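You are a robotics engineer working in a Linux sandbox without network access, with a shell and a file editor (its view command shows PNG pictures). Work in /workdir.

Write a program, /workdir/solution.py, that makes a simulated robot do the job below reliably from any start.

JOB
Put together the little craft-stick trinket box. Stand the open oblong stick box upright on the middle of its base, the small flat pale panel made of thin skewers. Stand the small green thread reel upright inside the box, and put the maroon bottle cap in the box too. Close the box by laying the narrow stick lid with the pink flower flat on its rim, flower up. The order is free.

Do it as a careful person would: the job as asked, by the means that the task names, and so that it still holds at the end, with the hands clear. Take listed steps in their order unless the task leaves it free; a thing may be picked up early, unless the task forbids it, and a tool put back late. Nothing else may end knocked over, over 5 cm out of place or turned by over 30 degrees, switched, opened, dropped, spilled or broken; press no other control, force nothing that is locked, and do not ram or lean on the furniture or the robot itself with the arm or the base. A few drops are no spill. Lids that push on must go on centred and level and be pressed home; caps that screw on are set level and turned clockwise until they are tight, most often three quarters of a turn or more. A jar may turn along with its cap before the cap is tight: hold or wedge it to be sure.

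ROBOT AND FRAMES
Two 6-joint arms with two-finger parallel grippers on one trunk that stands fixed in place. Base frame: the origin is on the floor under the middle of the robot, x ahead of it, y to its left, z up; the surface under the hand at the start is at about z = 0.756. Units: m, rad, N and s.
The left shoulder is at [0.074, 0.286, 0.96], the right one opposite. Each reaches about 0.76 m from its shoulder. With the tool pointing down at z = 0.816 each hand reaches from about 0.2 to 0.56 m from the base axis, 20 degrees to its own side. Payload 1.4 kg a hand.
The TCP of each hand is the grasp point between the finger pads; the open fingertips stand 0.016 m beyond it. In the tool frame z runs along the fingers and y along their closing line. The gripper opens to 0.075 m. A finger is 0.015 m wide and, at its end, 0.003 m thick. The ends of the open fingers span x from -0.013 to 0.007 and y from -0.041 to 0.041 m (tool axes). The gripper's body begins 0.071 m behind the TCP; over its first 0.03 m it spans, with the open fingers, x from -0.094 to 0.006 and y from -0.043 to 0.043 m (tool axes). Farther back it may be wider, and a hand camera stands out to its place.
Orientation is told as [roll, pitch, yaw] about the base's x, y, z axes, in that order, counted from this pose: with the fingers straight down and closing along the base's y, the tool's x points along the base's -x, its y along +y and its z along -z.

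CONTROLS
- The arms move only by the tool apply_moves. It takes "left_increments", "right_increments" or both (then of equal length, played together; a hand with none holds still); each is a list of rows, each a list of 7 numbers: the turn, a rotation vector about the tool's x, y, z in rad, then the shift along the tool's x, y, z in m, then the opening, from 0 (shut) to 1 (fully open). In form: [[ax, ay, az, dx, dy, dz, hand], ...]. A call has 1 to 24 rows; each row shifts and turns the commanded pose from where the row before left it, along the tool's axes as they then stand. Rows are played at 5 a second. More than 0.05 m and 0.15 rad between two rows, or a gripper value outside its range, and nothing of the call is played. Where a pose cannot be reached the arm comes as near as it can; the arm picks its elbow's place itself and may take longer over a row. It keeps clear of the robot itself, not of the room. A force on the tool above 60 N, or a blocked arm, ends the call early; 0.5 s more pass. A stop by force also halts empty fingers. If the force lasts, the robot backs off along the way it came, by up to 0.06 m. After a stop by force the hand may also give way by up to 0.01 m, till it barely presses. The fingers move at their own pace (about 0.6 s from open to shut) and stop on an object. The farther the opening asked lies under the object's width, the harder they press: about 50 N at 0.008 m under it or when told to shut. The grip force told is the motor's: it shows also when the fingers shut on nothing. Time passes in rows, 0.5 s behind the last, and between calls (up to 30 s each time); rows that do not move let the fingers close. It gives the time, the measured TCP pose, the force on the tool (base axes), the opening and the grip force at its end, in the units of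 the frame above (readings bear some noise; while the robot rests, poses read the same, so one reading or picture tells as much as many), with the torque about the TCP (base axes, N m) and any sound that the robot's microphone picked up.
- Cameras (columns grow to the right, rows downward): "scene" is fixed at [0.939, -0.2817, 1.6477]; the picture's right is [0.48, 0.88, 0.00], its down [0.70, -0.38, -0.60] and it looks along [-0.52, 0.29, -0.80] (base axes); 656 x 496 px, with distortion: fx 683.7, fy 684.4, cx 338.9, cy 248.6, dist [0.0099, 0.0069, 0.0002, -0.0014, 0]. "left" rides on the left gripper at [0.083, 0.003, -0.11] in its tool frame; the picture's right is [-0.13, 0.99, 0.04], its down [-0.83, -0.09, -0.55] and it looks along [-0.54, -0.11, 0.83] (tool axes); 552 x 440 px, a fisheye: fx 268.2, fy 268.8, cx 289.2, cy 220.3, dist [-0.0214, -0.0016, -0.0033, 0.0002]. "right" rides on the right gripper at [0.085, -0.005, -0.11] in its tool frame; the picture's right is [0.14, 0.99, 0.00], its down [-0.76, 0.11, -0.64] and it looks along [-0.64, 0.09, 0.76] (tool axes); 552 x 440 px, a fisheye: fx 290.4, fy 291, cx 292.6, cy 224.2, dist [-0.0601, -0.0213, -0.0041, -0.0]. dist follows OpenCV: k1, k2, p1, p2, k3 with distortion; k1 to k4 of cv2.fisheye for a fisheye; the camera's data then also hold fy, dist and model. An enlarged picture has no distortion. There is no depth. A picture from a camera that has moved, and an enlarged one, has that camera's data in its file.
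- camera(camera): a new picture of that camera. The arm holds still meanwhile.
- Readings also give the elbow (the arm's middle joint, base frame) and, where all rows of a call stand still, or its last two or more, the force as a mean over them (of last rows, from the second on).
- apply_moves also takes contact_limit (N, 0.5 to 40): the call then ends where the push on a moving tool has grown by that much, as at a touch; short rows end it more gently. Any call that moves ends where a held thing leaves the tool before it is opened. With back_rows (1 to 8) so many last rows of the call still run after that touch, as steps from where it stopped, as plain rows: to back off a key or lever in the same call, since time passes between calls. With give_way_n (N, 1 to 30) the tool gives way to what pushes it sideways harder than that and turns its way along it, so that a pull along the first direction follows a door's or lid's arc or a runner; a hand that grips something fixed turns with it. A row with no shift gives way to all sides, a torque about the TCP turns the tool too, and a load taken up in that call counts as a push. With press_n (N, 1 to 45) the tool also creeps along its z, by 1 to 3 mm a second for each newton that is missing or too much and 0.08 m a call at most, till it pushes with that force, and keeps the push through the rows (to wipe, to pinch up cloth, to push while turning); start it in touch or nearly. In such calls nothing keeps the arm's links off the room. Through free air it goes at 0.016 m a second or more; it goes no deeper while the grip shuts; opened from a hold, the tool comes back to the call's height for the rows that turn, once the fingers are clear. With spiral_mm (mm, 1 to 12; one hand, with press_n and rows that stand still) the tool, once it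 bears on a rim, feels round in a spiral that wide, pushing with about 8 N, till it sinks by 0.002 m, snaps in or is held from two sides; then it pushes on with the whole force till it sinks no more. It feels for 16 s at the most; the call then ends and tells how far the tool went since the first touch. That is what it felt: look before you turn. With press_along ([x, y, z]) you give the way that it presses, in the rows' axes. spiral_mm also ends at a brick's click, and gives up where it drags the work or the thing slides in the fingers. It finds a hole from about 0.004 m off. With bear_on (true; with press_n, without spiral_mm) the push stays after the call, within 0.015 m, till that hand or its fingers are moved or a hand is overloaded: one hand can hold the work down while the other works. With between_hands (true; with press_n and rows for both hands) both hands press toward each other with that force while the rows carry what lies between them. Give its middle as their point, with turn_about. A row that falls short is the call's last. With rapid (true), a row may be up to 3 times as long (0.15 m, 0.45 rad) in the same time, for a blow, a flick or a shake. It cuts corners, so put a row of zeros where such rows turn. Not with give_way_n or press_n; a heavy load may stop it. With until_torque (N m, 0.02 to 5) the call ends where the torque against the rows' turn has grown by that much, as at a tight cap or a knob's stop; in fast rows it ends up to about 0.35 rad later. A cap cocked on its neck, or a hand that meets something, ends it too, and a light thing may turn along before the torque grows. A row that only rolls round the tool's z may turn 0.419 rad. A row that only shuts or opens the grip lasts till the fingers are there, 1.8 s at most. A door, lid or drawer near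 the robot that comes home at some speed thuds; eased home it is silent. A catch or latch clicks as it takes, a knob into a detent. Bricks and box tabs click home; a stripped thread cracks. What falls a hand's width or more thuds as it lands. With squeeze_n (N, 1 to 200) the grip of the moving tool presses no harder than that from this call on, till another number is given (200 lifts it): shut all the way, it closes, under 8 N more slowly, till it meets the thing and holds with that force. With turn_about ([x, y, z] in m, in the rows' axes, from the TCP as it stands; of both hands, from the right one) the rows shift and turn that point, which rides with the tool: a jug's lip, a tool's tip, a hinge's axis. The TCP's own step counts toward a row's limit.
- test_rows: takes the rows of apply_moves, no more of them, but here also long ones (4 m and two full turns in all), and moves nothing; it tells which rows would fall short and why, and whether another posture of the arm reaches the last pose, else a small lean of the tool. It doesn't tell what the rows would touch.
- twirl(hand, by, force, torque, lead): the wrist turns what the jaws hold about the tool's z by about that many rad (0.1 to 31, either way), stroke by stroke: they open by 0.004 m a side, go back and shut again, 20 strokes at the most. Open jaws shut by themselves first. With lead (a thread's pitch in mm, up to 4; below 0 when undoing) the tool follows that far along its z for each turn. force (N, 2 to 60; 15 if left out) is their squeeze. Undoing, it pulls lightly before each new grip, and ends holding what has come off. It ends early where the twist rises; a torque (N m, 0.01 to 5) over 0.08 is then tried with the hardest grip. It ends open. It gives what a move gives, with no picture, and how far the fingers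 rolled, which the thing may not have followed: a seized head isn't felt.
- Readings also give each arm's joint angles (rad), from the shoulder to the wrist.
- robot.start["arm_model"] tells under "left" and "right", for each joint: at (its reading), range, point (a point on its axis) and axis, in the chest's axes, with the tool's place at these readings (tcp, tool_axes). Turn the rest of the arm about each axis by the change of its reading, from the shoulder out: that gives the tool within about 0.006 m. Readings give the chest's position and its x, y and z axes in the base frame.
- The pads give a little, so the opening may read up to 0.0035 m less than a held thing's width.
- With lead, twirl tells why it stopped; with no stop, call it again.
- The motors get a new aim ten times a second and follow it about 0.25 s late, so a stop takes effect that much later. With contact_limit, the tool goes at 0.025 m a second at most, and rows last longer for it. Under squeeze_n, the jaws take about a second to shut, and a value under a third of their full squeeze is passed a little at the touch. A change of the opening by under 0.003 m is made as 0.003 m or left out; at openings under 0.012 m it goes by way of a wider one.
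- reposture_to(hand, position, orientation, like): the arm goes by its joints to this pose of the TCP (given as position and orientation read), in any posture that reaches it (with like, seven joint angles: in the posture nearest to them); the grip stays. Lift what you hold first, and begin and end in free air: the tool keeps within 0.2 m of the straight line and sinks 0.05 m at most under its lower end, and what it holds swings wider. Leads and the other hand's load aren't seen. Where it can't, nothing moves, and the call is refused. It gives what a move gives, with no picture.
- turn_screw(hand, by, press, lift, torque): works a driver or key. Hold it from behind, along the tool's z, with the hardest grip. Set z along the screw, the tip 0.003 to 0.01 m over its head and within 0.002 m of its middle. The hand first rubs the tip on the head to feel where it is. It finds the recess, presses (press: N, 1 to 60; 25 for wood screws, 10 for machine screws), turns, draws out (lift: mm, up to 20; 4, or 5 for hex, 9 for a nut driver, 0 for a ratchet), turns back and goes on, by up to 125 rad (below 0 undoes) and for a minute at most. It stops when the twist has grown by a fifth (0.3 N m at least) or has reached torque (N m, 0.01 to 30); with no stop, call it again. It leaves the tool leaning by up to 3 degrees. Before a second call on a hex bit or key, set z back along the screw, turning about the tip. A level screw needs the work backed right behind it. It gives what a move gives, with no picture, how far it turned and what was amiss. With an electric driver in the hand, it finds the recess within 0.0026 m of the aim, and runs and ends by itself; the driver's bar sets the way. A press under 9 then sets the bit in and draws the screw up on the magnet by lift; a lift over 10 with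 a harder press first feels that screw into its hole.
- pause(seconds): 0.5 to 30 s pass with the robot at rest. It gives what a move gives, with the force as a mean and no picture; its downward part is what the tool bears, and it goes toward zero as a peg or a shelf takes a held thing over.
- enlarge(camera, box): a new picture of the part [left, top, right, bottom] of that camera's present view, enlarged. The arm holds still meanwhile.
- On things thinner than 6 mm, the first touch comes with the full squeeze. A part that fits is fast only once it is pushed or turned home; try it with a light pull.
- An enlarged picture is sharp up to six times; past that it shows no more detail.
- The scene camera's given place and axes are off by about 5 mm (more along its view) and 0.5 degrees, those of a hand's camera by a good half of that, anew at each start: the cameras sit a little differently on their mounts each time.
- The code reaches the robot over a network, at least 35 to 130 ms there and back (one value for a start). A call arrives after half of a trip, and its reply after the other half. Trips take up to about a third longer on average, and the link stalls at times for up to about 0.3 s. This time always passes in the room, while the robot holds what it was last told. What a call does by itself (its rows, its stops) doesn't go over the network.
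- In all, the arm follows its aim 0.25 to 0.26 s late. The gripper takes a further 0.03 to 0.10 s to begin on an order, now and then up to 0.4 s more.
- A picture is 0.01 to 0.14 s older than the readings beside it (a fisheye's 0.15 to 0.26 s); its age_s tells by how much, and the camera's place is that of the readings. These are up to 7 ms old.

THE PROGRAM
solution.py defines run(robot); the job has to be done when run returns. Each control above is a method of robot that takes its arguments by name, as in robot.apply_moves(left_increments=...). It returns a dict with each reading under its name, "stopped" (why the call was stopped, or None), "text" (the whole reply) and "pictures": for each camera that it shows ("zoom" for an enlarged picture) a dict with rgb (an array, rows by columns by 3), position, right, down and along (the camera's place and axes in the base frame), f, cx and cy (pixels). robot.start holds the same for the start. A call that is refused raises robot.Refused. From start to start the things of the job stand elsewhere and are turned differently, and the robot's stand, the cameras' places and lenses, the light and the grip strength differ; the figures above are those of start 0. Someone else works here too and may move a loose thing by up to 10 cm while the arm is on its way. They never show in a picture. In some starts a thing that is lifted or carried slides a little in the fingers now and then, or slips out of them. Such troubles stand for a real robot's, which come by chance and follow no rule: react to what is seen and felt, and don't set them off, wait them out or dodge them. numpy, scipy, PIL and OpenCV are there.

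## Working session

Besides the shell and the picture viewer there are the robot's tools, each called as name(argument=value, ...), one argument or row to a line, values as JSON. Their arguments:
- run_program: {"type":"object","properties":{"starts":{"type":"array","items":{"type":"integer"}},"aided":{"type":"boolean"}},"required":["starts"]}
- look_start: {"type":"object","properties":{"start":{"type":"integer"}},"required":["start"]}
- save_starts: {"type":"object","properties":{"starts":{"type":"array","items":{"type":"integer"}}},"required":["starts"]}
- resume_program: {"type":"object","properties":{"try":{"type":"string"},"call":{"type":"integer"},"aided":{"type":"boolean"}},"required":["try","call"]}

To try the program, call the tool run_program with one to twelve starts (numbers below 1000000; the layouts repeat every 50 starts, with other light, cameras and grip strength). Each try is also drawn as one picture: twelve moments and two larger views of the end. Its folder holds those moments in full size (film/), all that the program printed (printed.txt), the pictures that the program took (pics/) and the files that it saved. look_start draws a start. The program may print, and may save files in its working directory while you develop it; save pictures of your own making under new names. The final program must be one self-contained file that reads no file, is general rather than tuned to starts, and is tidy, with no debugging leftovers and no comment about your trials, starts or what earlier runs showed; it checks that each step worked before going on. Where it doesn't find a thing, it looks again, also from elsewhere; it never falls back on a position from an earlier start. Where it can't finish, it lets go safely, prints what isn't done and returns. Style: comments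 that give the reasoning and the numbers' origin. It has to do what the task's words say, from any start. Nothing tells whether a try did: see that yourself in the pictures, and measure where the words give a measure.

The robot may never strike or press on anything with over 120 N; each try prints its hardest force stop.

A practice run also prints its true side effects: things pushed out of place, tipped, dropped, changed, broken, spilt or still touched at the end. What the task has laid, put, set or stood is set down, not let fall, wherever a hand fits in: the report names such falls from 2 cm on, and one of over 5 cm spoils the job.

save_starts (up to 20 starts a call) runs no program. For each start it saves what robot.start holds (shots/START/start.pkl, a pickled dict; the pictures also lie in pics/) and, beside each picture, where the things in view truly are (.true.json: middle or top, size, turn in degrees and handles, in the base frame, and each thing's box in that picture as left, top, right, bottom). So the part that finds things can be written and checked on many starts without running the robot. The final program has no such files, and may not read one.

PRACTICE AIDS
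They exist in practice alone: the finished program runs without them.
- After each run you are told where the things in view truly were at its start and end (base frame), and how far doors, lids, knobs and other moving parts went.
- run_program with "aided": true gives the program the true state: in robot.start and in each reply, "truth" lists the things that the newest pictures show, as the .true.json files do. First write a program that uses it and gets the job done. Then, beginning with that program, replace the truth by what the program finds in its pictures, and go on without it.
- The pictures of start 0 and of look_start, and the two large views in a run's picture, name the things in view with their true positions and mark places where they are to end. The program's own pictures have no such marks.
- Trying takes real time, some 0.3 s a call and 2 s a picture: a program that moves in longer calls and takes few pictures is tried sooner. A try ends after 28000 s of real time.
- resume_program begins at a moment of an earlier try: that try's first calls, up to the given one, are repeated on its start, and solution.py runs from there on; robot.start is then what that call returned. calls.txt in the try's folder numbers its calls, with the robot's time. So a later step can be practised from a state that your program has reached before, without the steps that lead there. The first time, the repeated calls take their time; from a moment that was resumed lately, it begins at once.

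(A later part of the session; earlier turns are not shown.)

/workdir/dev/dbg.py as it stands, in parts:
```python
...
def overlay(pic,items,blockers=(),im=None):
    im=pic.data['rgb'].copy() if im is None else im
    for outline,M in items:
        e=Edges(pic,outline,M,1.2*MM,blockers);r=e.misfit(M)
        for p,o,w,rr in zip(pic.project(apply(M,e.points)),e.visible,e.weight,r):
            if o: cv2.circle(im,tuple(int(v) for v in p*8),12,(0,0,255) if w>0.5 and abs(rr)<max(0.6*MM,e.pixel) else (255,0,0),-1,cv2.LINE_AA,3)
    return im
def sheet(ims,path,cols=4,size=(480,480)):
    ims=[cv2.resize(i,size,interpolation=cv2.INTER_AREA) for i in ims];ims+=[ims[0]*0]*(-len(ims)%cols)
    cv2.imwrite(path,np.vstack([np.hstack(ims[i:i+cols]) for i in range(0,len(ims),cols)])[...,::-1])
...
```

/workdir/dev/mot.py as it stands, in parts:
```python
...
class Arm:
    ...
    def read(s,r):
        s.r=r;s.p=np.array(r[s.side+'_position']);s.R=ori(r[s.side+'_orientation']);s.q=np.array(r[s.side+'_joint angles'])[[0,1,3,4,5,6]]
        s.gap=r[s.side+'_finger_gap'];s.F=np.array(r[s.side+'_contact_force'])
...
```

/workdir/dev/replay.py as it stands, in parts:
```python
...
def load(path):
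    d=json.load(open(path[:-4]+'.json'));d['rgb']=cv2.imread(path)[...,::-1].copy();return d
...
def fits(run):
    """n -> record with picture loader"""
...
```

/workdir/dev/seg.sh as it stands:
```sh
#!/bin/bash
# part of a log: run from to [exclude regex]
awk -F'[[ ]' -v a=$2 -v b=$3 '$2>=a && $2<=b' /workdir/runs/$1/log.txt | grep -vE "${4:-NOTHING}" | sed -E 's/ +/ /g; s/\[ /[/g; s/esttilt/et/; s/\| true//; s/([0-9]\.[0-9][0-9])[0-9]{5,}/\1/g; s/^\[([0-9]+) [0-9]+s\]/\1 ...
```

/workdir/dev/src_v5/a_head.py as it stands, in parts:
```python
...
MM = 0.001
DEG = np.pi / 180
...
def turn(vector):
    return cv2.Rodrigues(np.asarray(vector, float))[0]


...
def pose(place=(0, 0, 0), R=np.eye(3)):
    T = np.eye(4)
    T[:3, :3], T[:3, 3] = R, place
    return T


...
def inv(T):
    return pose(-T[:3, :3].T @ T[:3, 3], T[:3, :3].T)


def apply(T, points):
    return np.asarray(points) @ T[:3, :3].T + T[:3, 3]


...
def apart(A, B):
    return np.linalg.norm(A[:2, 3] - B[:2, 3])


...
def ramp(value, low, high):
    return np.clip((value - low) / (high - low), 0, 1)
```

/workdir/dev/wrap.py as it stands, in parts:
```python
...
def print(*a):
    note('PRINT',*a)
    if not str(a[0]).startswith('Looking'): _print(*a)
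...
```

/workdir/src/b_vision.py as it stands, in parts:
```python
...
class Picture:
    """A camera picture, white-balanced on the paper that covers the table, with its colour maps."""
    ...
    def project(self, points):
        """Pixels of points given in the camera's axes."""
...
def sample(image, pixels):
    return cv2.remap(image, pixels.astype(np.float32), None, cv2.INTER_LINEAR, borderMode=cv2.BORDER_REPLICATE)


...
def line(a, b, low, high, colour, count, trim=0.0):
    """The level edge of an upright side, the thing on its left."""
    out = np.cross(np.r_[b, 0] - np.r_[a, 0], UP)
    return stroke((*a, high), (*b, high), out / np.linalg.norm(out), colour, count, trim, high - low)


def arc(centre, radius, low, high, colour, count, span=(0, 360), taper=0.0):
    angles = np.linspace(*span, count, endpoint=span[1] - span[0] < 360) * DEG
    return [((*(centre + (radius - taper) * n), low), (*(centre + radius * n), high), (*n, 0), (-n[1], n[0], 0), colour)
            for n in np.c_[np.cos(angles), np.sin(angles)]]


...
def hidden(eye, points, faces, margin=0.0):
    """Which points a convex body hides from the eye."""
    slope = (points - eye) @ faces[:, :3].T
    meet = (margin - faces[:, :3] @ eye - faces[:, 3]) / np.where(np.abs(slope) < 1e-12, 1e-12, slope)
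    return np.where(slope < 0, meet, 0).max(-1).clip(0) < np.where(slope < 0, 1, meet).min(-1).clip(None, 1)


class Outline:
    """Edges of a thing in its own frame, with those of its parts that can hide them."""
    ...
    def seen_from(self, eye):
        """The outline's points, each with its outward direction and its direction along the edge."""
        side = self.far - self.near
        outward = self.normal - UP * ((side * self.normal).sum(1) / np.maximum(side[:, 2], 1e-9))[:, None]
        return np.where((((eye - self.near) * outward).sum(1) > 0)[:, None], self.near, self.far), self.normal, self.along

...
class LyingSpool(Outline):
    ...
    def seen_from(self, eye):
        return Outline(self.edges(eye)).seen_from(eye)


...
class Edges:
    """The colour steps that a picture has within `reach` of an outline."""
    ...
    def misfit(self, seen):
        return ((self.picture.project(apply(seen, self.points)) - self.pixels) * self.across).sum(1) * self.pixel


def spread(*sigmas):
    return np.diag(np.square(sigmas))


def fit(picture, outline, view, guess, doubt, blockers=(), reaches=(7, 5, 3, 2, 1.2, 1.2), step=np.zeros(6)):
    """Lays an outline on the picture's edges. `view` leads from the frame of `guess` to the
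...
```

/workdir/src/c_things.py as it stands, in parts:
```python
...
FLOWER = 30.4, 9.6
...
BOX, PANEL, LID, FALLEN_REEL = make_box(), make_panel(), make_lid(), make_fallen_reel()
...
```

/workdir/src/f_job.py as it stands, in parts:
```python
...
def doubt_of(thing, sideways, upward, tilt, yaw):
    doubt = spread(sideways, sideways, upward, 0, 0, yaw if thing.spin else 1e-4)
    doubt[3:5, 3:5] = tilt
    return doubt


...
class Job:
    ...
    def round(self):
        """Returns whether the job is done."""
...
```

```bash
cd /workdir && cat dev/show.py dev/replay.py dev/lib.py dev/dbg.py dev/wrap.py dev/build.sh; cat dev/t20.py; ls runs | tail -30
```

```text
import sys,cv2,numpy as np,glob
ims=[]
for a in sys.argv[1:]:
    if '_' in a: d=glob.glob(f'/workdir/runs/{a}')[0];tag=a.split('start')[1];continue
    im=cv2.resize(cv2.imread(f'{d}/v{int(a):03d}.jpg'),(440,400),interpolation=cv2.INTER_AREA);cv2.putText(im,tag+':'+a,(5,18),0,0.6,(0,255,255),2);ims.append(im)
c=min(4,len(ims));ims+=[ims[0]*0]*(-len(ims)%c)
cv2.imwrite('/workdir/dev/a.png',np.vstack([np.hstack(ims[i:i+c]) for i in range(0,len(ims),c)]))
exec(open('/workdir/dev/lib.py').read())
def load(path):
    d=json.load(open(path[:-4]+'.json'));d['rgb']=cv2.imread(path)[...,::-1].copy();return d
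def index(run):
    return {(round(j['f'],1),round(j['cx'],1),round(j['cy'],1),tuple(np.round(j['position'],4))):f[:-5]+'.png' for f in sorted(glob.glob(f'/workdir/runs/{run}/pics/*.json')) for j in [json.load(open(f))] if 'f' in j}
def fits(run):
    """n -> record with picture loader"""
    F=pickle.load(open(f'/workdir/runs/{run}/fits.pkl','rb'));files=sorted(glob.glob(f'/workdir/runs/{run}/pics/*_zoom.json'),key=lambda f:int(os.path.basename(f).split('_')[0]))
    calls=sorted({r['data']['call'] for r in F.values()});J=[json.load(open(f)) for f in files];k=0;m={}
    for c in calls:
        d=next(r['data'] for r in F.values() if r['data']['call']==c)
        while abs(J[k]['cx']-d['cx'])>.2 or abs(J[k]['cy']-d['cy'])>.2 or np.abs(np.subtract(J[k]['position'],d['position'])).max()>2e-4: k+=1
        m[c]=files[k][:-5]+'.png';k+=1
    for r in F.values(): r['path']=m[r['data']['call']]
    return F
class FakeScene:
    def __init__(s,run,n):
        fs=sorted(glob.glob(f'/workdir/runs/{run}/pics/*.png'),key=lambda f:int(os.path.basename(f).split('_')[0]))
        i=fs.index(f'/workdir/runs/{run}/pics/{n:03d}_scene.png');s.w=Picture(load(fs[i]));s.z=[]
        for f in fs[i+1:]:
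            d=load(f)
            if 'zoom' not in f or np.linalg.norm(d['position']-s.w.pose[:3,3])>.01: break
            s.z.append(Picture(d))
    def whole(s): return s.w
    def close_up(s,points,margin):
        return min(s.z,key=lambda p:-p.shows(p.project(points),10).mean()*1000+np.linalg.norm(p.project(points).mean(0)-p.size/2))
import glob,pickle,json,time,sys,os
for _f in sorted(glob.glob('/workdir/src/[a-y]_*.py')): exec(compile(open(_f).read(),_f,'exec'))
exec(open('/workdir/dev/dbg.py').read())
np.set_printoptions(linewidth=200,suppress=True,precision=1)
TN={'stick box':('box',flat(.0016,-.0022,0,3*DEG)),'skewer panel':('panel',flat(-.0006,0,0,86.5*DEG)),'flower lid':('lid',flat(-.001,.0015,0,-6*DEG)),'green thread reel':('reel',np.eye(4)),'maroon bottle cap':('cap',np.eye(4)),'clamping peg':('peg',np.eye(4))}
def truths(L):
    return {TN[t['name']][0]:flat(*t['centre'][:2],t['foot_top_z'][0],t['yaw']*DEG)@TN[t['name']][1] for t in L if 'centre' in t and t['name'] in TN}
def overlay(pic,items,blockers=(),im=None):
    im=pic.data['rgb'].copy() if im is None else im
    for outline,M in items:
        e=Edges(pic,outline,M,1.2*MM,blockers);r=e.misfit(M)
        for p,o,w,rr in zip(pic.project(apply(M,e.points)),e.visible,e.weight,r):
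            if o: cv2.circle(im,tuple(int(v) for v in p*8),12,(0,0,255) if w>0.5 and abs(rr)<max(0.6*MM,e.pixel) else (255,0,0),-1,cv2.LINE_AA,3)
    return im
def sheet(ims,path,cols=4,size=(480,480)):
    ims=[cv2.resize(i,size,interpolation=cv2.INTER_AREA) for i in ims];ims+=[ims[0]*0]*(-len(ims)%cols)
    cv2.imwrite(path,np.vstack([np.hstack(ims[i:i+cols]) for i in range(0,len(ims),cols)])[...,::-1])
def note(*a,**k):
    if not os.environ.get('QUIET'): print(*a)
THINGS = BOX, PANEL, LID, REEL, CAP
import pickle,os,json,time
LOG=dict(n=0,truth={},calls=0,ims=[],robot=None,clock=0,lines=[])
def note(*a,picture=None,items=(),blockers=(),truth=None,places=None,inbox=None,trial=None):
    if places is not None:
        for t,p in places.items(): note('survey',t.name,truth=(None,t,p))
        return
    if inbox is not None and inbox.name in LOG['truth']: a=a+('true',(inv(LOG['truth']['box'])@LOG['truth'][inbox.name])[:3,3]*1e3)
    s=' '.join(str(x) for x in a)
    if picture is not None:
        LOG['n']+=1;s+=f' #{LOG["n"]}'
        if trial: LOG.setdefault('fits',{})[LOG['n']]=dict(data={k:v for k,v in picture.data.items() if k!='rgb'},trial=trial,blockers=blockers,args=a,truth=dict(LOG['truth']))
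        cv2.imwrite(f'v{LOG["n"]:03d}.jpg',overlay(picture,items,blockers)[...,::-1],[cv2.IMWRITE_JPEG_QUALITY,80])
    if truth is not None and truth[1].name in LOG['truth']:
        arm,th,P=truth;t=LOG['truth'][th.name];s+=f' | true {t[:3,3]*1e3} yaw {yaw_of(t)/DEG:.0f} tilt {LOG.get("tilt",{}).get(th.name)} err {(P[:3,3]-t[:3,3])*1e3} esttilt {tilt_of(P)/DEG:.1f}'
    LOG['lines'].append(f'[{LOG["calls"]} {LOG["clock"]:.0f}s] '+s)
class Spy:
    def __init__(s,robot): s.r=robot;s.start=robot.start;s.Refused=robot.Refused;s.see(robot.start)
    def see(s,r):
        if r.get('truth'):
            LOG['truth'].update(truths(r['truth']));LOG.setdefault('tilt',{}).update({TN[t['name']][0]:t.get('tilt') for t in r['truth'] if t['name'] in TN and 'centre' in t})
        LOG['clock']=r.get('clock',LOG['clock'])
    def __getattr__(s,name):
        def call(**k):
            r=getattr(s.r,name)(**k);LOG['calls']+=1;s.see(r)
            for p in r.get('pictures',{}).values(): p['call']=LOG['calls'];p['cam']=k.get('camera')
            if name=='apply_moves' and ('short' in r['text'] or r['stopped'] or 'sound' in r['text'].lower()): note('TEXT',r['text'].split('\n')[0][:300],[l for l in r['text'].split('\n') if 'sound' in l.lower()])
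            return r
        return call
_run=run
_print=print
def print(*a):
    note('PRINT',*a)
    if not str(a[0]).startswith('Looking'): _print(*a)
def run(robot):
    try: _run(Spy(robot))
    except SystemExit: note('EXIT')
    except Exception:
        import traceback;print('CRASH',' / '.join(traceback.format_exc().split('\n')[-5:]))
    finally: open('log.txt','w').write('\n'.join(LOG['lines'])+'\n');pickle.dump(LOG.get('fits'),open('fits.pkl','wb'))
#!/bin/bash
cd /workdir
cat src/[a-y]_*.py > solution.py
if [ "$1" = final ]; then sed -i '/^ *note(/d' solution.py; else cat dev/dbg.py $1 dev/wrap.py >> solution.py; fi
python -m py_compile solution.py
exec(open('/workdir/dev/replay.py').read())
BY={t.name:t for t in THINGS+(FALLEN_REEL,)}
def restarts(pic,th,outline,view,guess,doubt,bl):
    res=[fit(pic,outline,view,guess,doubt,bl)]
    if not .3<res[0][2]<.85: return res
    S=np.repeat([1,th.radius/2],3)
    w,V=np.linalg.eigh(res[0][1]*np.outer(S,S))
    for k,s in ((-1,5),(-1,-5),(-1,11),(-1,-11),(-2,5),(-2,-5)):
        res.append(fit(pic,outline,view,guess,doubt,bl,(4,3,2,1.2,1.2),step_to(guess,res[0][0])+s*MM*V[:,k]/S))
    return res
if __name__=='__main__':
  for run in sys.argv[1:]:
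    F=fits(run);last=None;cnt=Counter()
    for n,r in F.items():
        name,view,guess,doubt,place=r['trial'];th=BY[name]
        if r['args'][2]!=0 or not .3<r['args'][3]<.85 or name not in r['truth'] or apart(place,r['truth'][name])>9: continue
        if r['path']!=last: pic=Picture(load(r['path']));last=r['path']
        inbox=len(r['blockers'])>=11 and name in('cap','reel')
        outline=th.marks if name=='lid' and guess[2,3]>.79 or inbox else th.outline
        res=restarts(pic,th,outline,view,guess,doubt,r['blockers']);k=int(np.argmax([x[2] for x in res]));cnt[name]+=1
        if res[k][2]>res[0][2]+.1 and res[k][2]>LEAST_FIT[th]:
            print(run[9:],n,name,r['data']['cam'],'in'*inbox,k,' -> '.join(f'{s:.2f} {(p-r["truth"][name])[:3,3]*1e3} y{wrap(yaw_of(p)-yaw_of(r["truth"][name]),th.spin or 1e-3)/DEG:.0f} t{tilt_of(p)/DEG:.0f}' for p,_,s in (res[0],res[k])).replace('  ',' '))
    print(run,dict(cnt))
028_start18
028_start19
029_start19
029_start20
029_start21
029_start22
029_start23
029_start24
029_start25
029_start26
030_start27
031_start19
031_start20
031_start21
031_start24
031_start25
031_start28
031_start29
032_start100
032_start101
032_start102
032_start103
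032_start104
032_start105
032_start106
032_start107
032_start108
032_start109
032_start110
032_start111
```

```bash
cd /workdir && dev/seg.sh 032_start102 300 345 "miss" 220 | head -80; python dev/show.py 032_start102 315 329 032_start111 324 391
```

```text
300 fit reel 0 1.0 [-2.4 1.8 -0.3 0. 0. 0. ] #231
300 look reel [100. 1.7]  [510. 0. 784.] yaw 19 tilt 0 err [-2.5 -7.2 8.4] et 0.0
300 inside reel [20.6 -0.5 8.7] 0 true [21.2 -0.4 9. ]
301 search cap [(0.52, [6.0, -19.0]), (0.31, [14.0, -12.0]), (0.37, [17.0, -23.0])] #232
302 fit cap 0 0.94 [0.3 0.4 2. -0.1 -0.2 -0. ] #233
302 look cap [100. 1.9]  [525. -40. 784.] yaw -169 tilt 0 err [-3.4 -5.1 10.7] et 0.0
302 inside cap [-19.7 1.5 11. ] 0 true [-21.5 0.7 9. ]
302 MOVE lid to box right lean 30 gap 0.056 cost 3.6 [28.3 15.5 25.4]
306 search lid [(0.79, [-3.0, 1.0]), (0.17, [-49.0, -3.0])] #234
307 fit lid 0 0.63 [0.3 -0.9 -0.9 -0. -0.3 0.6] #235
308 fit lid 0 0.16 [4. 1.1 1. 0.4 -0.9 -3.2] #236
308 fit lid 0 0.63 [-2.5 -0.2 -0.9 -0. -0.3 0.6] #237
308 fit lid 0.15 0.63 [0.3 -0.9 -1. 0. -0.3 0.6] #238
308 fit lid 0.15 0.12 [4.9 -0.5 1.3 -1.1 0.6 -2.3] #239
308 fit lid 0.15 0.63 [-2.4 -0.2 -1. 0. -0.3 0.6] #240
308 look lid [52.3 0.9]  [383. -125. 768.] yaw 120 tilt 0 err [-3.1 -8.8 -4.5] et 0.0
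308 bias right [-1.7 4.1 3.5] shift [-2.9 -0.2 -1. ] False
311 fit lid 0 0.61 [0.2 0.2 0.2 -0. -0.1 -0. ] #241
311 fit lid 0.12 0.61 [0.2 0.2 0.2 0. -0.1 -0. ] #242
311 look lid [53.6 0.9]  [383. -125. 768.] yaw 120 tilt 0 err [-3.1 -8.5 -4.4] et 0.0
313 fit lid 0 0.66 [-0.2 0. -0.5 -0.1 0.1 -0. ] #243
313 fit lid 0.12 0.65 [-0. 0.1 -0.7 -0.1 0.1 0. ] #244
313 look lid [73.9 0.9]  [383. -125. 768.] yaw 120 tilt 0 err [-3.2 -8.4 -4.8] et 0.0
315 fit lid 0 0.66 [0.2 -0.1 0.4 -0. 0. -0.1] #245
315 fit lid 0.12 0.67 [0.1 -0.1 0.5 -0. 0. -0.1] #246
315 look lid [71.2 0.9]  [383. -125. 768.] yaw 120 tilt 0 err [-3. -8.5 -4.4] et 0.0
317 fit lid 0 0.67 [0.1 -0.7 0.3 -0.1 0.1 -0.2] #247
317 fit lid 0.12 0.68 [0.1 -0.8 0.4 -0.1 0.2 -0.2] #248
317 look lid [71.9 0.8]  [383. -125. 768.] yaw 120 tilt 0 err [-2.7 -9.2 -4. ] et 0.0
319 fit lid 0 0.74 [-0.3 0.3 0.1 0. 0.1 -0. ] #249
319 fit lid 0.12 0.74 [-0.3 0.3 0.1 0. 0.1 -0. ] #250
319 look lid [66.7 0.8]  [383. -125. 768.] yaw 120 tilt 0 err [-3. -8.8 -3.9] et 0.0
321 fit lid 0 0.79 [0.1 -0.3 -0.1 -0.1 -0. -0.1] #251
321 fit lid 0.12 0.79 [0.1 -0.3 -0.1 -0.1 -0. -0.1] #252
321 look lid [64.1 0.9]  [383. -125. 768.] yaw 120 tilt 0 err [-2.9 -9.1 -4. ] et 0.0
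323 fit lid 0 0.81 [-0.2 0.8 -0.5 -0.1 0. 0.1] #253
323 look lid [64.7 0.9]  [383. -125. 768.] yaw 120 tilt 0 err [-3. -8.2 -4.6] et 0.0
325 fit lid 0 0.79 [0.2 -0.6 -0. 0. 0. -0. ] #254
325 fit lid 0.12 0.79 [0.3 -0.6 -0. 0. 0. -0. ] #255
325 look lid [62.7 0.9]  [383. -125. 768.] yaw 120 tilt 0 err [-2.8 -8.9 -4.6] et 0.0
327 fit lid 0 0.76 [-0. 0.2 0. 0.1 0.1 0.1] #256
327 fit lid 0.12 0.76 [-0. 0.2 0. 0.1 0.1 0.1] #257
327 look lid [62.7 0.9]  [383. -125. 768.] yaw 120 tilt 0 err [-2.7 -8.7 -4.5] et 0.0
329 gap 34.8 expected 36.0
331 fit lid -0.12 0.68 [1.2 -0.5 0.1 -0.2 -0.5 2.8] #258
331 fit lid -0.04 0.75 [1.5 -0.2 -0.4 0.8 -0. 3.5] #259
331 fit lid 0.1 0.73 [1.2 -0.6 -7.8 0.4 -0.3 3.2] #260
331 hold lid 34.8 -0.12  [385.1 -126.3 786. ] yaw 115 tilt 0 err [-2.1 -7.3 -4.4] et 1.6
331 seat cost 0.0 [0. 0. 43.8] 0
333 fit lid -0.12 0.57 [-0. 0.1 0. -0. -0. 0. ] #261
333 fit lid 0.1 0.75 [-0.9 0.1 -0.3 0.1 -1.6 0.9] #262
333 fit lid 0.1 0.65 [-1.3 -1.1 -5.1 0.7 -1.3 0.2] #263
333 fit lid 0.1 0.7 [6.2 -0.9 -2.1 0. -1.9 0.8] #264
333 fit lid 0.1 0.51 [-6.2 0.3 -1.4 1.1 4.4 0.2] #265
334 fit lid 0.1 0.45 [1. -2.1 -7.2 0.8 6.5 -0.3] #266
334 fit lid 0.1 0.68 [1.1 -0.4 -2.4 0.8 4.4 -0.4] #267
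334 fit lid 0.1 0.62 [-3.1 0.8 0.9 0.6 -2.6 1.3] #268
334 fit lid 0.1 0.32 [1.2 -1.7 -5.8 0.7 3.9 -0.8] #269
334 fit lid 0.1 0.52 [-2.6 1.5 4.5 -0.2 -2.7 0.4] #270
334 hold lid 34.8 -0.12  [571.1 -51.6 836. ] yaw 110 tilt 0 err [-1. -8. -3.7] et 1.2
335 search box [(0.7, [3.0, -1.0]), (0.26, [-50.0, -46.0]), (0.18, [57.0, 19.0])] #271
336 fit box 0 0.78 [1.1 2.7 0.2 0.4 0.2 0.2] #272
336 fit box 0 0.53 [-1.5 0.8 1.5 -1.9 1.8 5.5] #273
337 fit box 0 0.26 [-0.9 0.4 0.9 0.7 -1. -4.2] #274
337 fit box 0 0.24 [-4.2 4.4 2.5 1. -1. -6.2] #275
338 fit box 0 0.43 [1.6 -1. 0.2 0.4 0.5 -3.4] #276
338 fit box 0 0.37 [2.8 -1.8 -0.4 0.9 0.6 -8.7] #277
338 fit box 0 0.78 [3.7 1.6 0.2 0.4 0.2 0.2] #278
338 fit box 0 0.53 [1.1 -0.2 1.4 -1.9 1.8 5.6] #279
338 fit box 0.15 0.78 [1.2 3.1 -0. 0.6 0.3 0.3] #280
338 look box [84.8 1.2]  [517.6 -19.8 775. ] yaw 112 tilt 0 err [4.1 -6.8 -4.5] et 0.0
338 bias right [2.3 5.1 3.5] shift [4. 1. 0.1] False
338 seat cost 0.0 [0. 0. 43.8] 0
340 fit lid -0.12 0.48 [-0. 0.1 0. 0. -0. 0. ] #281
340 fit lid 0.1 0.85 [-0.7 -0. -0.3 0.5 -1.4 1.3] #282
340 hold lid 34.8 0.1  [524.1 -19.6 834. ] yaw 109 tilt 1 err [-1.3 -6.4 -1.9] et 2.8
341 fit box 0 0.85 [-1. 1.3 1.5 0.2 -0.5 0.6] #283
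341 look box [47. 1.9]  [517.6 -19.8 775. ] yaw 112 tilt 0 err [3.1 -5.4 -2.9] et 0.0
342 fit lid -0.12 0.92 [-0. 0. 0. 0. -0. 0.] #284
342 hold lid 34.8 -0.12  [524.1 -19.6 834. ] yaw 109 tilt 1 err [-1.3 -6.4 -1.9] et 2.8
```

View /workdir/dev/a.png

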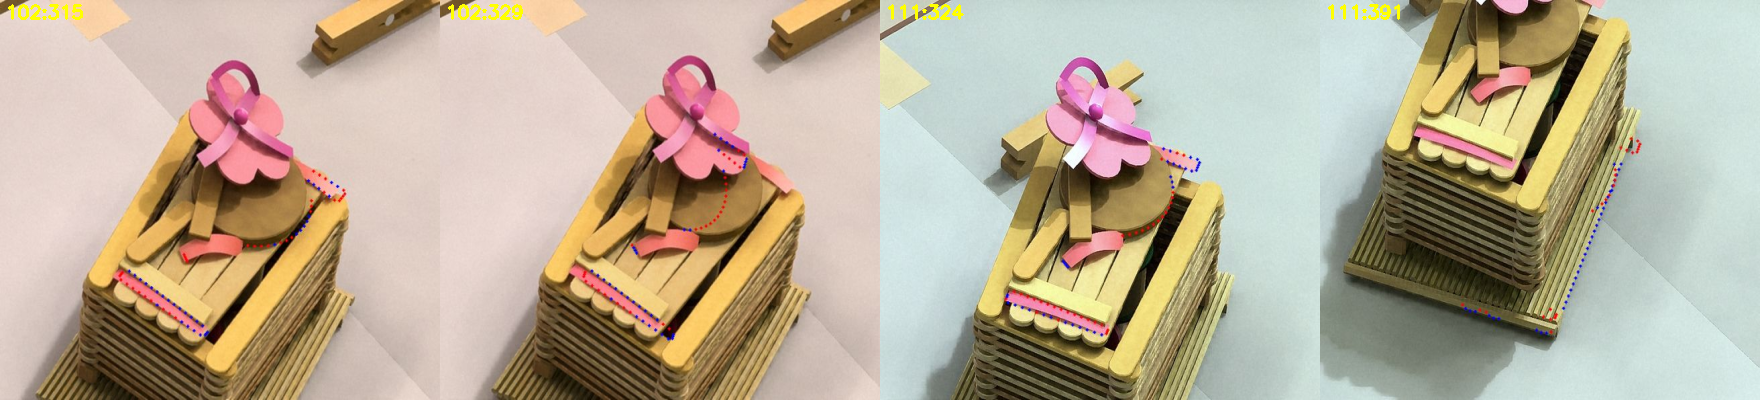

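```bash
cd /workdir && cp -r src dev/src_v6 && cat > dev/t30.py <<'E'
exec(open('/workdir/dev/replay.py').read())
# collect lid pictures with the best fit on each picture
out=[]
for d in sorted(glob.glob('/workdir/runs/0[23]*_start*')):
    run=os.path.basename(d)
    if not os.path.exists(d+'/fits.pkl'): continue
    try: F=fits(run)
    except Exception as e: print(run,'skip',type(e));continue
    best={}
    for n,r in F.items():
        if r['trial'][0]!='lid' or 'lid' not in r['truth']: continue
        if r['path'] not in best or r['args'][3]>best[r['path']]['args'][3]: r['n']=n;r['run']=run;best[r['path']]=r
    out+=best.values()
pickle.dump(out,open('/workdir/dev/lids.pkl','wb'))
print(len(out),Counter((r['data']['cam'],r['truth']['lid'][2,3]>.79,round(r['args'][3],1)) for r in out if r['data']['cam']=='scene'))
E
python dev/t30.py 2>&1 | tail
```

```text
023_start3 skip <class 'AttributeError'>
024_start1 skip <class 'AttributeError'>
025_start3 skip <class 'AttributeError'>
2949 Counter({('scene', np.False_, np.float64(0.8)): 288, ('scene', np.True_, np.float64(0.2)): 92, ('scene', np.False_, np.float64(0.2)): 67, ('scene', np.False_, np.float64(0.7)): 67, ('scene', np.False_, np.float64(0.1)): 59, ('scene', np.True_, np.float64(0.6)): 50, ('scene', np.True_, np.float64(0.3)): 43, ('scene', np.True_, np.float64(0.8)): 34, ('scene', np.True_, np.float64(0.1)): 30, ('scene', np.False_, np.float64(0.3)): 28, ('scene', np.True_, np.float64(0.4)): 24, ('scene', np.False_, np.float64(0.9)): 23, ('scene', np.True_, np.float64(0.5)): 16, ('scene', np.True_, np.float64(0.7)): 16, ('scene', np.True_, np.float64(0.0)): 12, ('scene', np.True_, np.float64(0.9)): 10, ('scene', np.False_, np.float64(0.4)): 7, ('scene', np.False_, np.float64(0.0)): 6, ('scene', np.False_, np.float64(0.6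)): 5, ('scene', np.False_, np.float64(0.5)): 2, ('scene', np.True_, np.float64(1.0)): 1})
```

```bash
cd /workdir && cat > dev/t31.py <<'E'
exec(open('/workdir/dev/replay.py').read())
L=pickle.load(open('/workdir/dev/lids.pkl','rb'))
good=[];seen=set()
for r in L:
    name,view,guess,doubt,place=r['trial']
    if r['args'][3]<.7 or apart(place,r['truth']['lid'])>.03 and r['data']['cam']=='scene': continue
    eye=inv(view@place)[:3,3];d=np.linalg.norm(eye)
    key=(r['data']['cam']=='scene',r['truth']['lid'][2,3]>.79,round(np.arctan2(eye[1],eye[0])/DEG/20),round(np.arcsin(eye[2]/d)/DEG/15))
    if key in seen: continue
    seen.add(key);r['key']=key;good.append(r)
good.sort(key=lambda r:r['key'])
pickle.dump(good,open('/workdir/dev/lids_good.pkl','wb'))
print(len(good),Counter(r['key'][:2] for r in good))
S=[r for r in good if r['key'][0]]
print([(r['run'][9:],r['key'][1:]) for r in S])
ims=[]
for r in S[::3][:8]:
    pic=Picture(load(r['path']));name,view,guess,doubt,place=r['trial']
    ims.append(overlay(pic,[(LID.outline,view@place)]))
sheet(ims,'/workdir/dev/a.png',4,(500,500))
E
python dev/t31.py | sed 's/np.False_/F/g;s/np.True_/T/g'
```

```text
111 Counter({(False, F): 31, (False, T): 30, (True, F): 27, (True, T): 23})
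[('13', (F, -9, 3)), ('1', (F, -8, 3)), ('7', (F, -7, 3)), ('0', (F, -7, 4)), ('9', (F, -6, 3)), ('0', (F, -6, 4)), ('5', (F, -5, 3)), ('0', (F, -5, 4)), ('3', (F, -4, 4)), ('2', (F, -3, 3)), ('4', (F, -3, 4)), ('104', (F, -2, 3)), ('4', (F, -2, 4)), ('18', (F, -1, 3)), ('15', (F, 0, 3)), ('8', (F, 2, 3)), ('6', (F, 3, 2)), ('23', (F, 3, 3)), ('106', (F, 3, 4)), ('25', (F, 4, 2)), ('25', (F, 4, 3)), ('17', (F, 6, 3)), ('12', (F, 6, 4)), ('108', (F, 7, 3)), ('11', (F, 7, 4)), ('14', (F, 8, 3)), ('28', (F, 8, 4)), ('5', (T, -9, 3)), ('6', (T, -8, 2)), ('5', (T, -8, 3)), ('110', (T, -8, 4)), ('107', (T, -7, 3)), ('0', (T, -7, 4)), ('16', (T, -6, 3)), ('4', (T, -6, 4)), ('7', (T, -5, 3)), ('101', (T, -5, 4)), ('100', (T, -5, 5)), ('20', (T, -4, 4)), ('18', (T, -3, 3)), ('2', (T, -2, 3)), ('106', (T, 1, 4)), ('10', (T, 2, 3)), ('3', (T, 3, 3)), ('25', (T, 4, 3)), ('8', (T, 6, 3)), ('19', (T, 6, 4)), ('14', (T, 7, 3)), ('19', (T, 7, 4)), ('23', (T, 9, 3))]
```

View /workdir/dev/a.png

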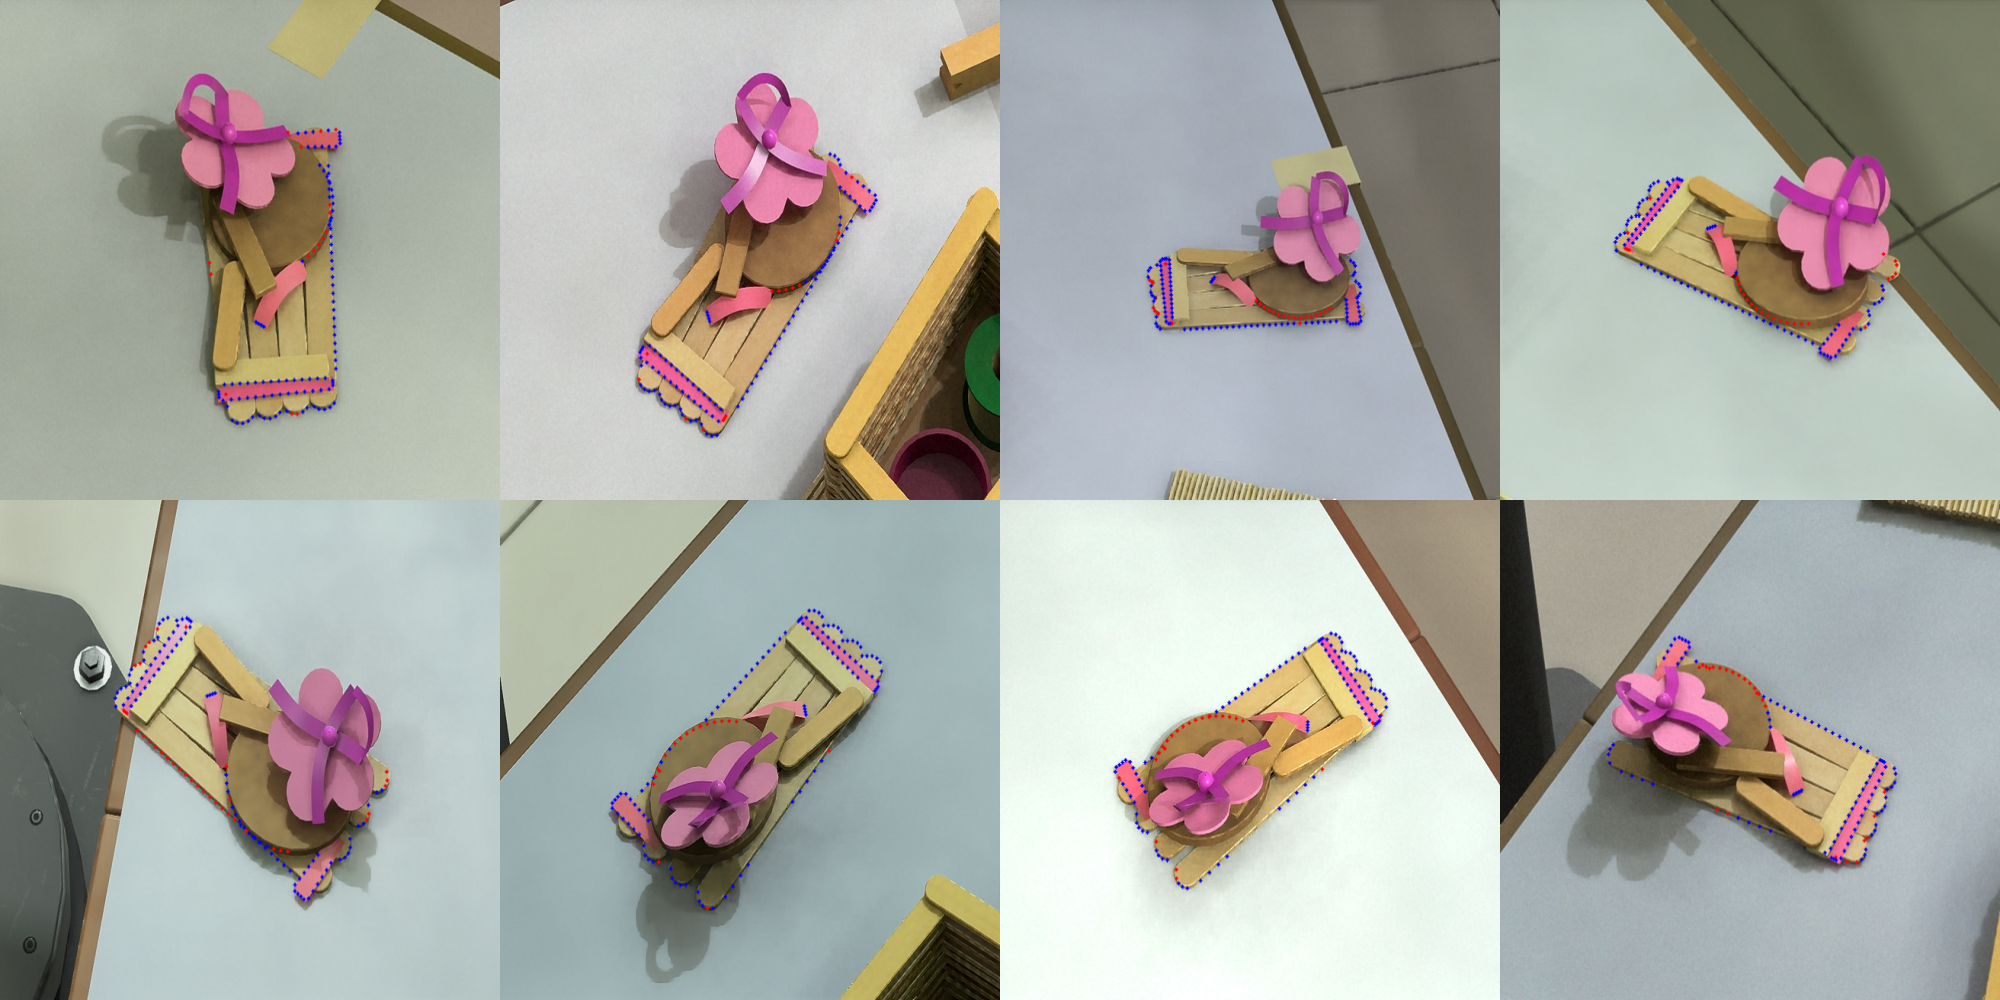

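```bash
cd /workdir && cat > dev/t32.py <<'E'
exec(open('/workdir/dev/replay.py').read())
from scipy.optimize import minimize
G=[r for r in pickle.load(open('/workdir/dev/lids_good.pkl','rb')) if not r['key'][1] and r['key'][0]]
P=[(Picture(load(r['path'])),r['trial'][1]@r['trial'][4]) for r in G]
def plane(p): return pose(np.array([*FLOWER,p[0]])*MM,turn((p[1]*DEG,p[2]*DEG,0)))
def rect(T,step,key=None,ext=32):
    u=np.arange(-ext,ext+.01,step);g=np.stack(np.meshgrid(u,-u,[0]),-1)[:,:,0]*MM
    return np.array([sample(pic.maps[key] if key else pic.rgb,pic.project(apply(M@T,g))) for pic,M in P])
f=lambda p: ramp(rect(plane(p),.5,'pink'),.05,.25).var(0).mean()
r=minimize(f,[20,21.7,1],method='Nelder-Mead');print(r.x.round(2).tolist(),r.fun)
ims=[]
for T in (plane(r.x),pose((20.8*MM,1.8*MM,4.6*MM)),pose((-10*MM,-3*MM,4*MM))):
    im=(np.median(rect(T,.1),0)*220).clip(0,255).astype(np.uint8)
    for k in range(20,641,50): im[k,::4]=0;im[::4,k]=0
    im[320]=0;im[:,320]=0
    ims.append(im)
cv2.imwrite('/workdir/dev/a.png',np.hstack(ims)[...,::-1])
E
python dev/t32.py
```

```text
[17.88, 22.42, 0.0] 0.042510729283094406
```

View /workdir/dev/a.png

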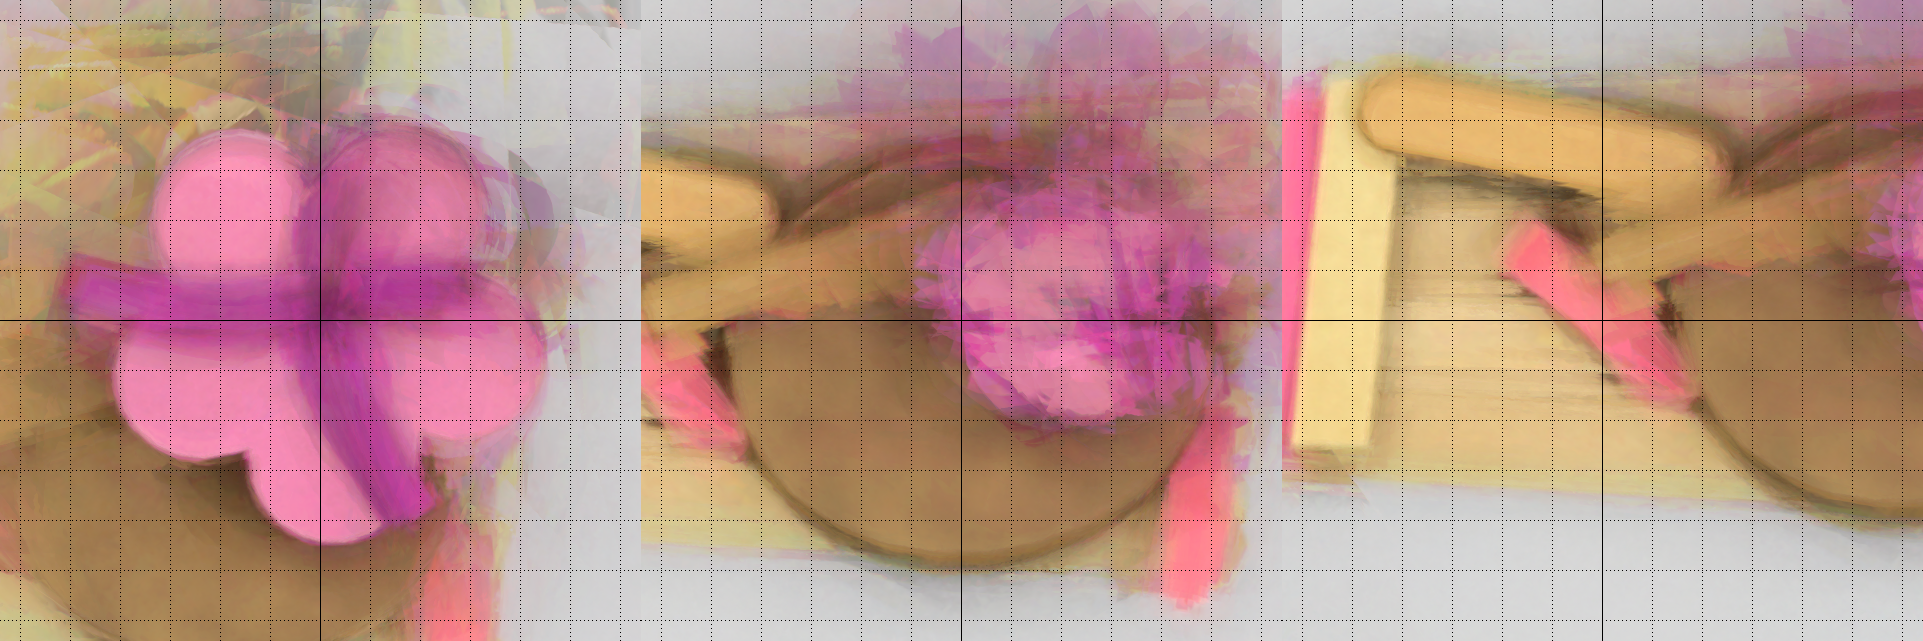

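```bash
cd /workdir && cat > dev/t33.py <<'E'
exec(open('/workdir/dev/replay.py').read())
from scipy.optimize import least_squares
G=pickle.load(open('/workdir/dev/lids_good.pkl','rb'))
for run,n in (('032_start102',315),('032_start111',324)):
    r=fits(run)[n];r['key']=(True,True,0,0);r['run']=run;G.append(r)
def in_view(self, seen, blockers, margin=2 * MM):
    eye = inv(seen)[:3, 3]
    points = self.seen_from(eye)[0]
    clear = np.ones(len(points), bool)
    for faces in self.parts:
        clear &= ~hidden(eye, points, faces) | (points[:,2]>8*MM)
    for place, faces in blockers:
        clear &= ~hidden(inv(place)[:3, 3], apply(inv(place) @ seen, points), faces, margin)
    return clear
Outline.in_view=in_view
x0=np.array([30.9,9.4,17.8,22.4,57,13.6,8.7,1.0,
 -42.2,20.4,-44.5,-16.4,2.3,2.3,  -41.5,-15.5,-37.8,19.5,3.8,2.5,  -37.9,20.4,-42.2,20.4,2.3,2.3, -44.5,-16.5,-40.5,-16.7,2.3,2.3,
 -17.1,7.4,-20.6,3.2,2.5,2.5, 42.6,-12.6,40.3,-26.9,2.3,2.3, 40.3,-27.2,46.8,-27.5,2.3,2.3, 46.8,-27.5,47.8,-12,2.3,2.3])
counts=(14,14,3,3,4,6,4,6)
SP=((-37,53),(-60,60),(-20,80),(-80,10),(-80,25))
def build(x):
    edges = line((-45, -17.5), (45, -23), 0.1, 1.7, "wood", 26, 9) + line((45, 22.2), (-45, 17.9), 0.1, 1.7, "wood", 22, 1)
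    grp=[0]*26+[1]*22
    for across in (-1, -1 / 3, 1 / 3, 1):
        edges += arc((-44.6, 13.3 * across + 0.2), 4.3, 0.1, 1.7, "wood", 5, (130, 230));grp+=[2]*5
        if across > -1:
            edges += arc((46.5, 18.3 * across - 0.4), 4.3, 0.1, 1.7, "wood", 5, (-50, 50));grp+=[3]*5
    marks=[];T=pose(x[:3],turn((x[3]*DEG,0,0)))
    for k,sp in enumerate(SP):
        a=x[4]+72*k
        for near,far,out,along,c in arc(x[5]*np.array([np.cos(a*DEG),np.sin(a*DEG)]),x[6],-x[7]/2,x[7]/2,'pink',7,np.add(sp,a)):
            marks.append((apply(T,near),apply(T,far),T[:3,:3]@out,T[:3,:3]@along,c));grp.append(4+k)
    for k,(s,c) in enumerate(zip(x[8:].reshape(-1,6),counts)):
        marks+=line(s[:2],s[2:4],s[4],s[5],'pink',c,1.2);grp+=[9+k]*c
    return Outline(edges+marks,LID.outline.parts),Outline(marks,LID.outline.parts),np.array(grp)
if __name__=='__main__':
  P=[Picture(load(r['path'])) for r in G];x=x0.copy()
  for it in range(5):
    full,marks,grp=build(x);E=[];sh={};hit=np.zeros((2,2,17))
    for r,pic in zip(G,P):
        name,view,guess,doubt,place=r['trial'];o=marks if r['key'][1] else full
        d=doubt_of(LID,3*MM,3*MM,spread(*[(.5 if r['key'][0] else 2)*DEG]*2),2*DEG) if r['key'][0] else spread(*np.repeat([3*MM,2*DEG],3))
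        p,_,s=fit(pic,o,view,place,d,r['blockers'],(3,2,1.2,1.2));sh.setdefault(r['key'][:2],[]).append(s)
        e=Edges(pic,o,view@p,1.5*MM,r['blockers']);E.append((e,view@p,r['key'][1]))
        g=grp[-len(e.points):];ok=(np.abs(e.misfit(view@p))<.6*MM)&(e.weight>.5)
        hit[int(r['key'][0]),0]+=np.bincount(g,ok,17);hit[int(r['key'][0]),1]+=np.bincount(g,e.visible,17)
    print(it,{(int(k[0]),int(k[1])):np.percentile(v,[0,10,50]).round(2).tolist() for k,v in sh.items()},np.round(sh[True,True][-2:],2).tolist())
    if it in(0,4):print((hit[:,0]/hit[:,1]).round(2).tolist())
    def res(y):
        os_=build(y);out=[]
        for e,M,on in E:
            e.points=os_[int(on)].seen_from(inv(M)[:3,3])[0];out.append((e.misfit(M)/MM)[e.weight>.5])
        return np.r_[np.concatenate(out),(y-x0)*.15]
    if it<4: x=least_squares(res,x,loss='cauchy',f_scale=.3,max_nfev=6,diff_step=1e-3).x
  print(x[:8].round(1).tolist());print(x[8:].reshape(-1,6).round(1).tolist())
E
time python dev/t33.py
```

```text
0 {(0, 0): [0.63, 0.67, 0.75], (0, 1): [0.48, 0.66, 0.8], (1, 0): [0.7, 0.74, 0.83], (1, 1): [0.43, 0.56, 0.79]} [0.61, 0.53]
[[0.83, 0.57, 0.87, 0.81, 0.44, 0.64, 0.74, 0.69, 0.64, 0.9, 0.81, 0.62, 0.73, 0.88, 0.81, 0.73, 0.81], [0.87, 0.67, 0.82, 0.78, 0.4, 0.53, 0.84, 0.79, 0.72, 0.87, 0.87, 0.69, 0.49, 0.91, 0.9, 0.86, 0.88]]
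1 {(0, 0): [0.66, 0.73, 0.85], (0, 1): [0.56, 0.68, 0.91], (1, 0): [0.78, 0.8, 0.89], (1, 1): [0.43, 0.66, 0.91]} [0.73, 0.61]
2 {(0, 0): [0.66, 0.71, 0.83], (0, 1): [0.53, 0.58, 0.86], (1, 0): [0.72, 0.78, 0.86], (1, 1): [0.38, 0.65, 0.88]} [0.69, 0.63]
3 {(0, 0): [0.67, 0.69, 0.81], (0, 1): [0.51, 0.56, 0.86], (1, 0): [0.7, 0.78, 0.85], (1, 1): [0.39, 0.73, 0.85]} [0.76, 0.73]
4 {(0, 0): [0.7, 0.72, 0.83], (0, 1): [0.49, 0.57, 0.86], (1, 0): [0.71, 0.78, 0.85], (1, 1): [0.42, 0.66, 0.85]} [0.65, 0.66]
[[0.79, 0.65, 0.86, 0.8, 0.71, 0.86, 0.85, 0.84, 0.83, 0.93, 0.48, 0.94, 0.92, 0.88, 0.85, 0.87, 0.88], [0.83, 0.71, 0.84, 0.77, 0.65, 0.87, 0.95, 0.94, 0.88, 0.98, 0.48, 0.94, 0.78, 0.9, 0.93, 0.92, 0.94]]
[30.8, 9.1, 18.0, 22.0, 57.7, 13.5, 8.3, 0.7]
[[-42.3, 20.5, -44.4, -12.9, 2.0, 2.4], [-44.7, -49.9, -37.6, 19.5, 3.6, 2.8], [-37.9, 20.6, -42.2, 20.8, 1.8, 1.9], [-45.5, -16.6, -41.5, -17.2, 1.6, 2.2], [-17.1, 7.4, -20.5, 3.1, 2.6, 2.5], [42.2, -12.6, 40.4, -26.9, 2.3, 2.6], [40.4, -26.7, 46.8, -27.8, 1.9, 2.0], [46.4, -27.4, 48.3, -12.1, 2.6, 2.3]]
real	0m18.474s
user	0m20.186s
sys	0m1.188s
```

```bash
cd /workdir && python - <<'E'
s=open('dev/t33.py').read()
s=s.replace("(y-x0)*.15]","(y-x0)*.5,20*np.array([[(a[:2]-b[:2])@(b[2:4]-b[:2]),(a[2:4]-b[2:4])@(b[2:4]-b[:2])] for a,b in zip(y[8:].reshape(-1,6),x0[8:].reshape(-1,6))]).ravel()]")
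s+='''
  ims=[]
  for (e,M,on),r,pic in zip(E,G,P):
    s=((np.abs(e.misfit(M))<.6*MM)&(e.weight>.5)).sum()/e.visible.sum()
    if on: ims.append((s,overlay(pic,[(marks,M)],r['blockers'])))
  ims.sort(key=lambda i:i[0]);sheet([i[1] for i in ims[:8]],'/workdir/dev/a.png',4,(480,440))
'''
open('dev/t33.py','w').write(s)
E
python dev/t33.py
```

```text
0 {(0, 0): [0.63, 0.67, 0.75], (0, 1): [0.48, 0.66, 0.8], (1, 0): [0.7, 0.74, 0.83], (1, 1): [0.43, 0.56, 0.79]} [0.61, 0.53]
[[0.83, 0.57, 0.87, 0.81, 0.44, 0.64, 0.74, 0.69, 0.64, 0.9, 0.81, 0.62, 0.73, 0.88, 0.81, 0.73, 0.81], [0.87, 0.67, 0.82, 0.78, 0.4, 0.53, 0.84, 0.79, 0.72, 0.87, 0.87, 0.69, 0.49, 0.91, 0.9, 0.86, 0.88]]
1 {(0, 0): [0.67, 0.73, 0.86], (0, 1): [0.57, 0.71, 0.92], (1, 0): [0.79, 0.8, 0.89], (1, 1): [0.49, 0.67, 0.91]} [0.73, 0.63]
2 {(0, 0): [0.7, 0.74, 0.85], (0, 1): [0.58, 0.69, 0.92], (1, 0): [0.77, 0.81, 0.89], (1, 1): [0.47, 0.69, 0.92]} [0.73, 0.66]
3 {(0, 0): [0.71, 0.74, 0.85], (0, 1): [0.59, 0.68, 0.92], (1, 0): [0.75, 0.81, 0.89], (1, 1): [0.48, 0.72, 0.92]} [0.76, 0.7]
4 {(0, 0): [0.72, 0.74, 0.86], (0, 1): [0.59, 0.66, 0.92], (1, 0): [0.76, 0.83, 0.9], (1, 1): [0.44, 0.73, 0.92]} [0.75, 0.71]
[[0.78, 0.65, 0.85, 0.8, 0.71, 0.86, 0.85, 0.84, 0.83, 0.93, 0.94, 0.94, 0.79, 0.88, 0.85, 0.86, 0.88], [0.83, 0.72, 0.83, 0.76, 0.65, 0.87, 0.95, 0.95, 0.89, 0.98, 0.97, 0.95, 0.78, 0.92, 0.93, 0.92, 0.93]]
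[30.8, 9.1, 18.0, 22.0, 57.7, 13.5, 8.3, 0.7]
[[-42.2, 20.4, -44.7, -16.4, 2.0, 2.5], [-41.2, -15.5, -37.6, 19.5, 3.7, 2.8], [-37.9, 20.6, -42.2, 20.8, 1.8, 1.9], [-44.5, -16.7, -40.5, -17.3, 1.6, 2.2], [-17.1, 7.4, -20.6, 3.2, 2.6, 2.5], [42.2, -12.5, 40.3, -26.9, 2.3, 2.6], [40.3, -26.7, 46.8, -27.8, 1.9, 2.0], [46.3, -27.5, 48.3, -12.0, 2.6, 2.3]]
```

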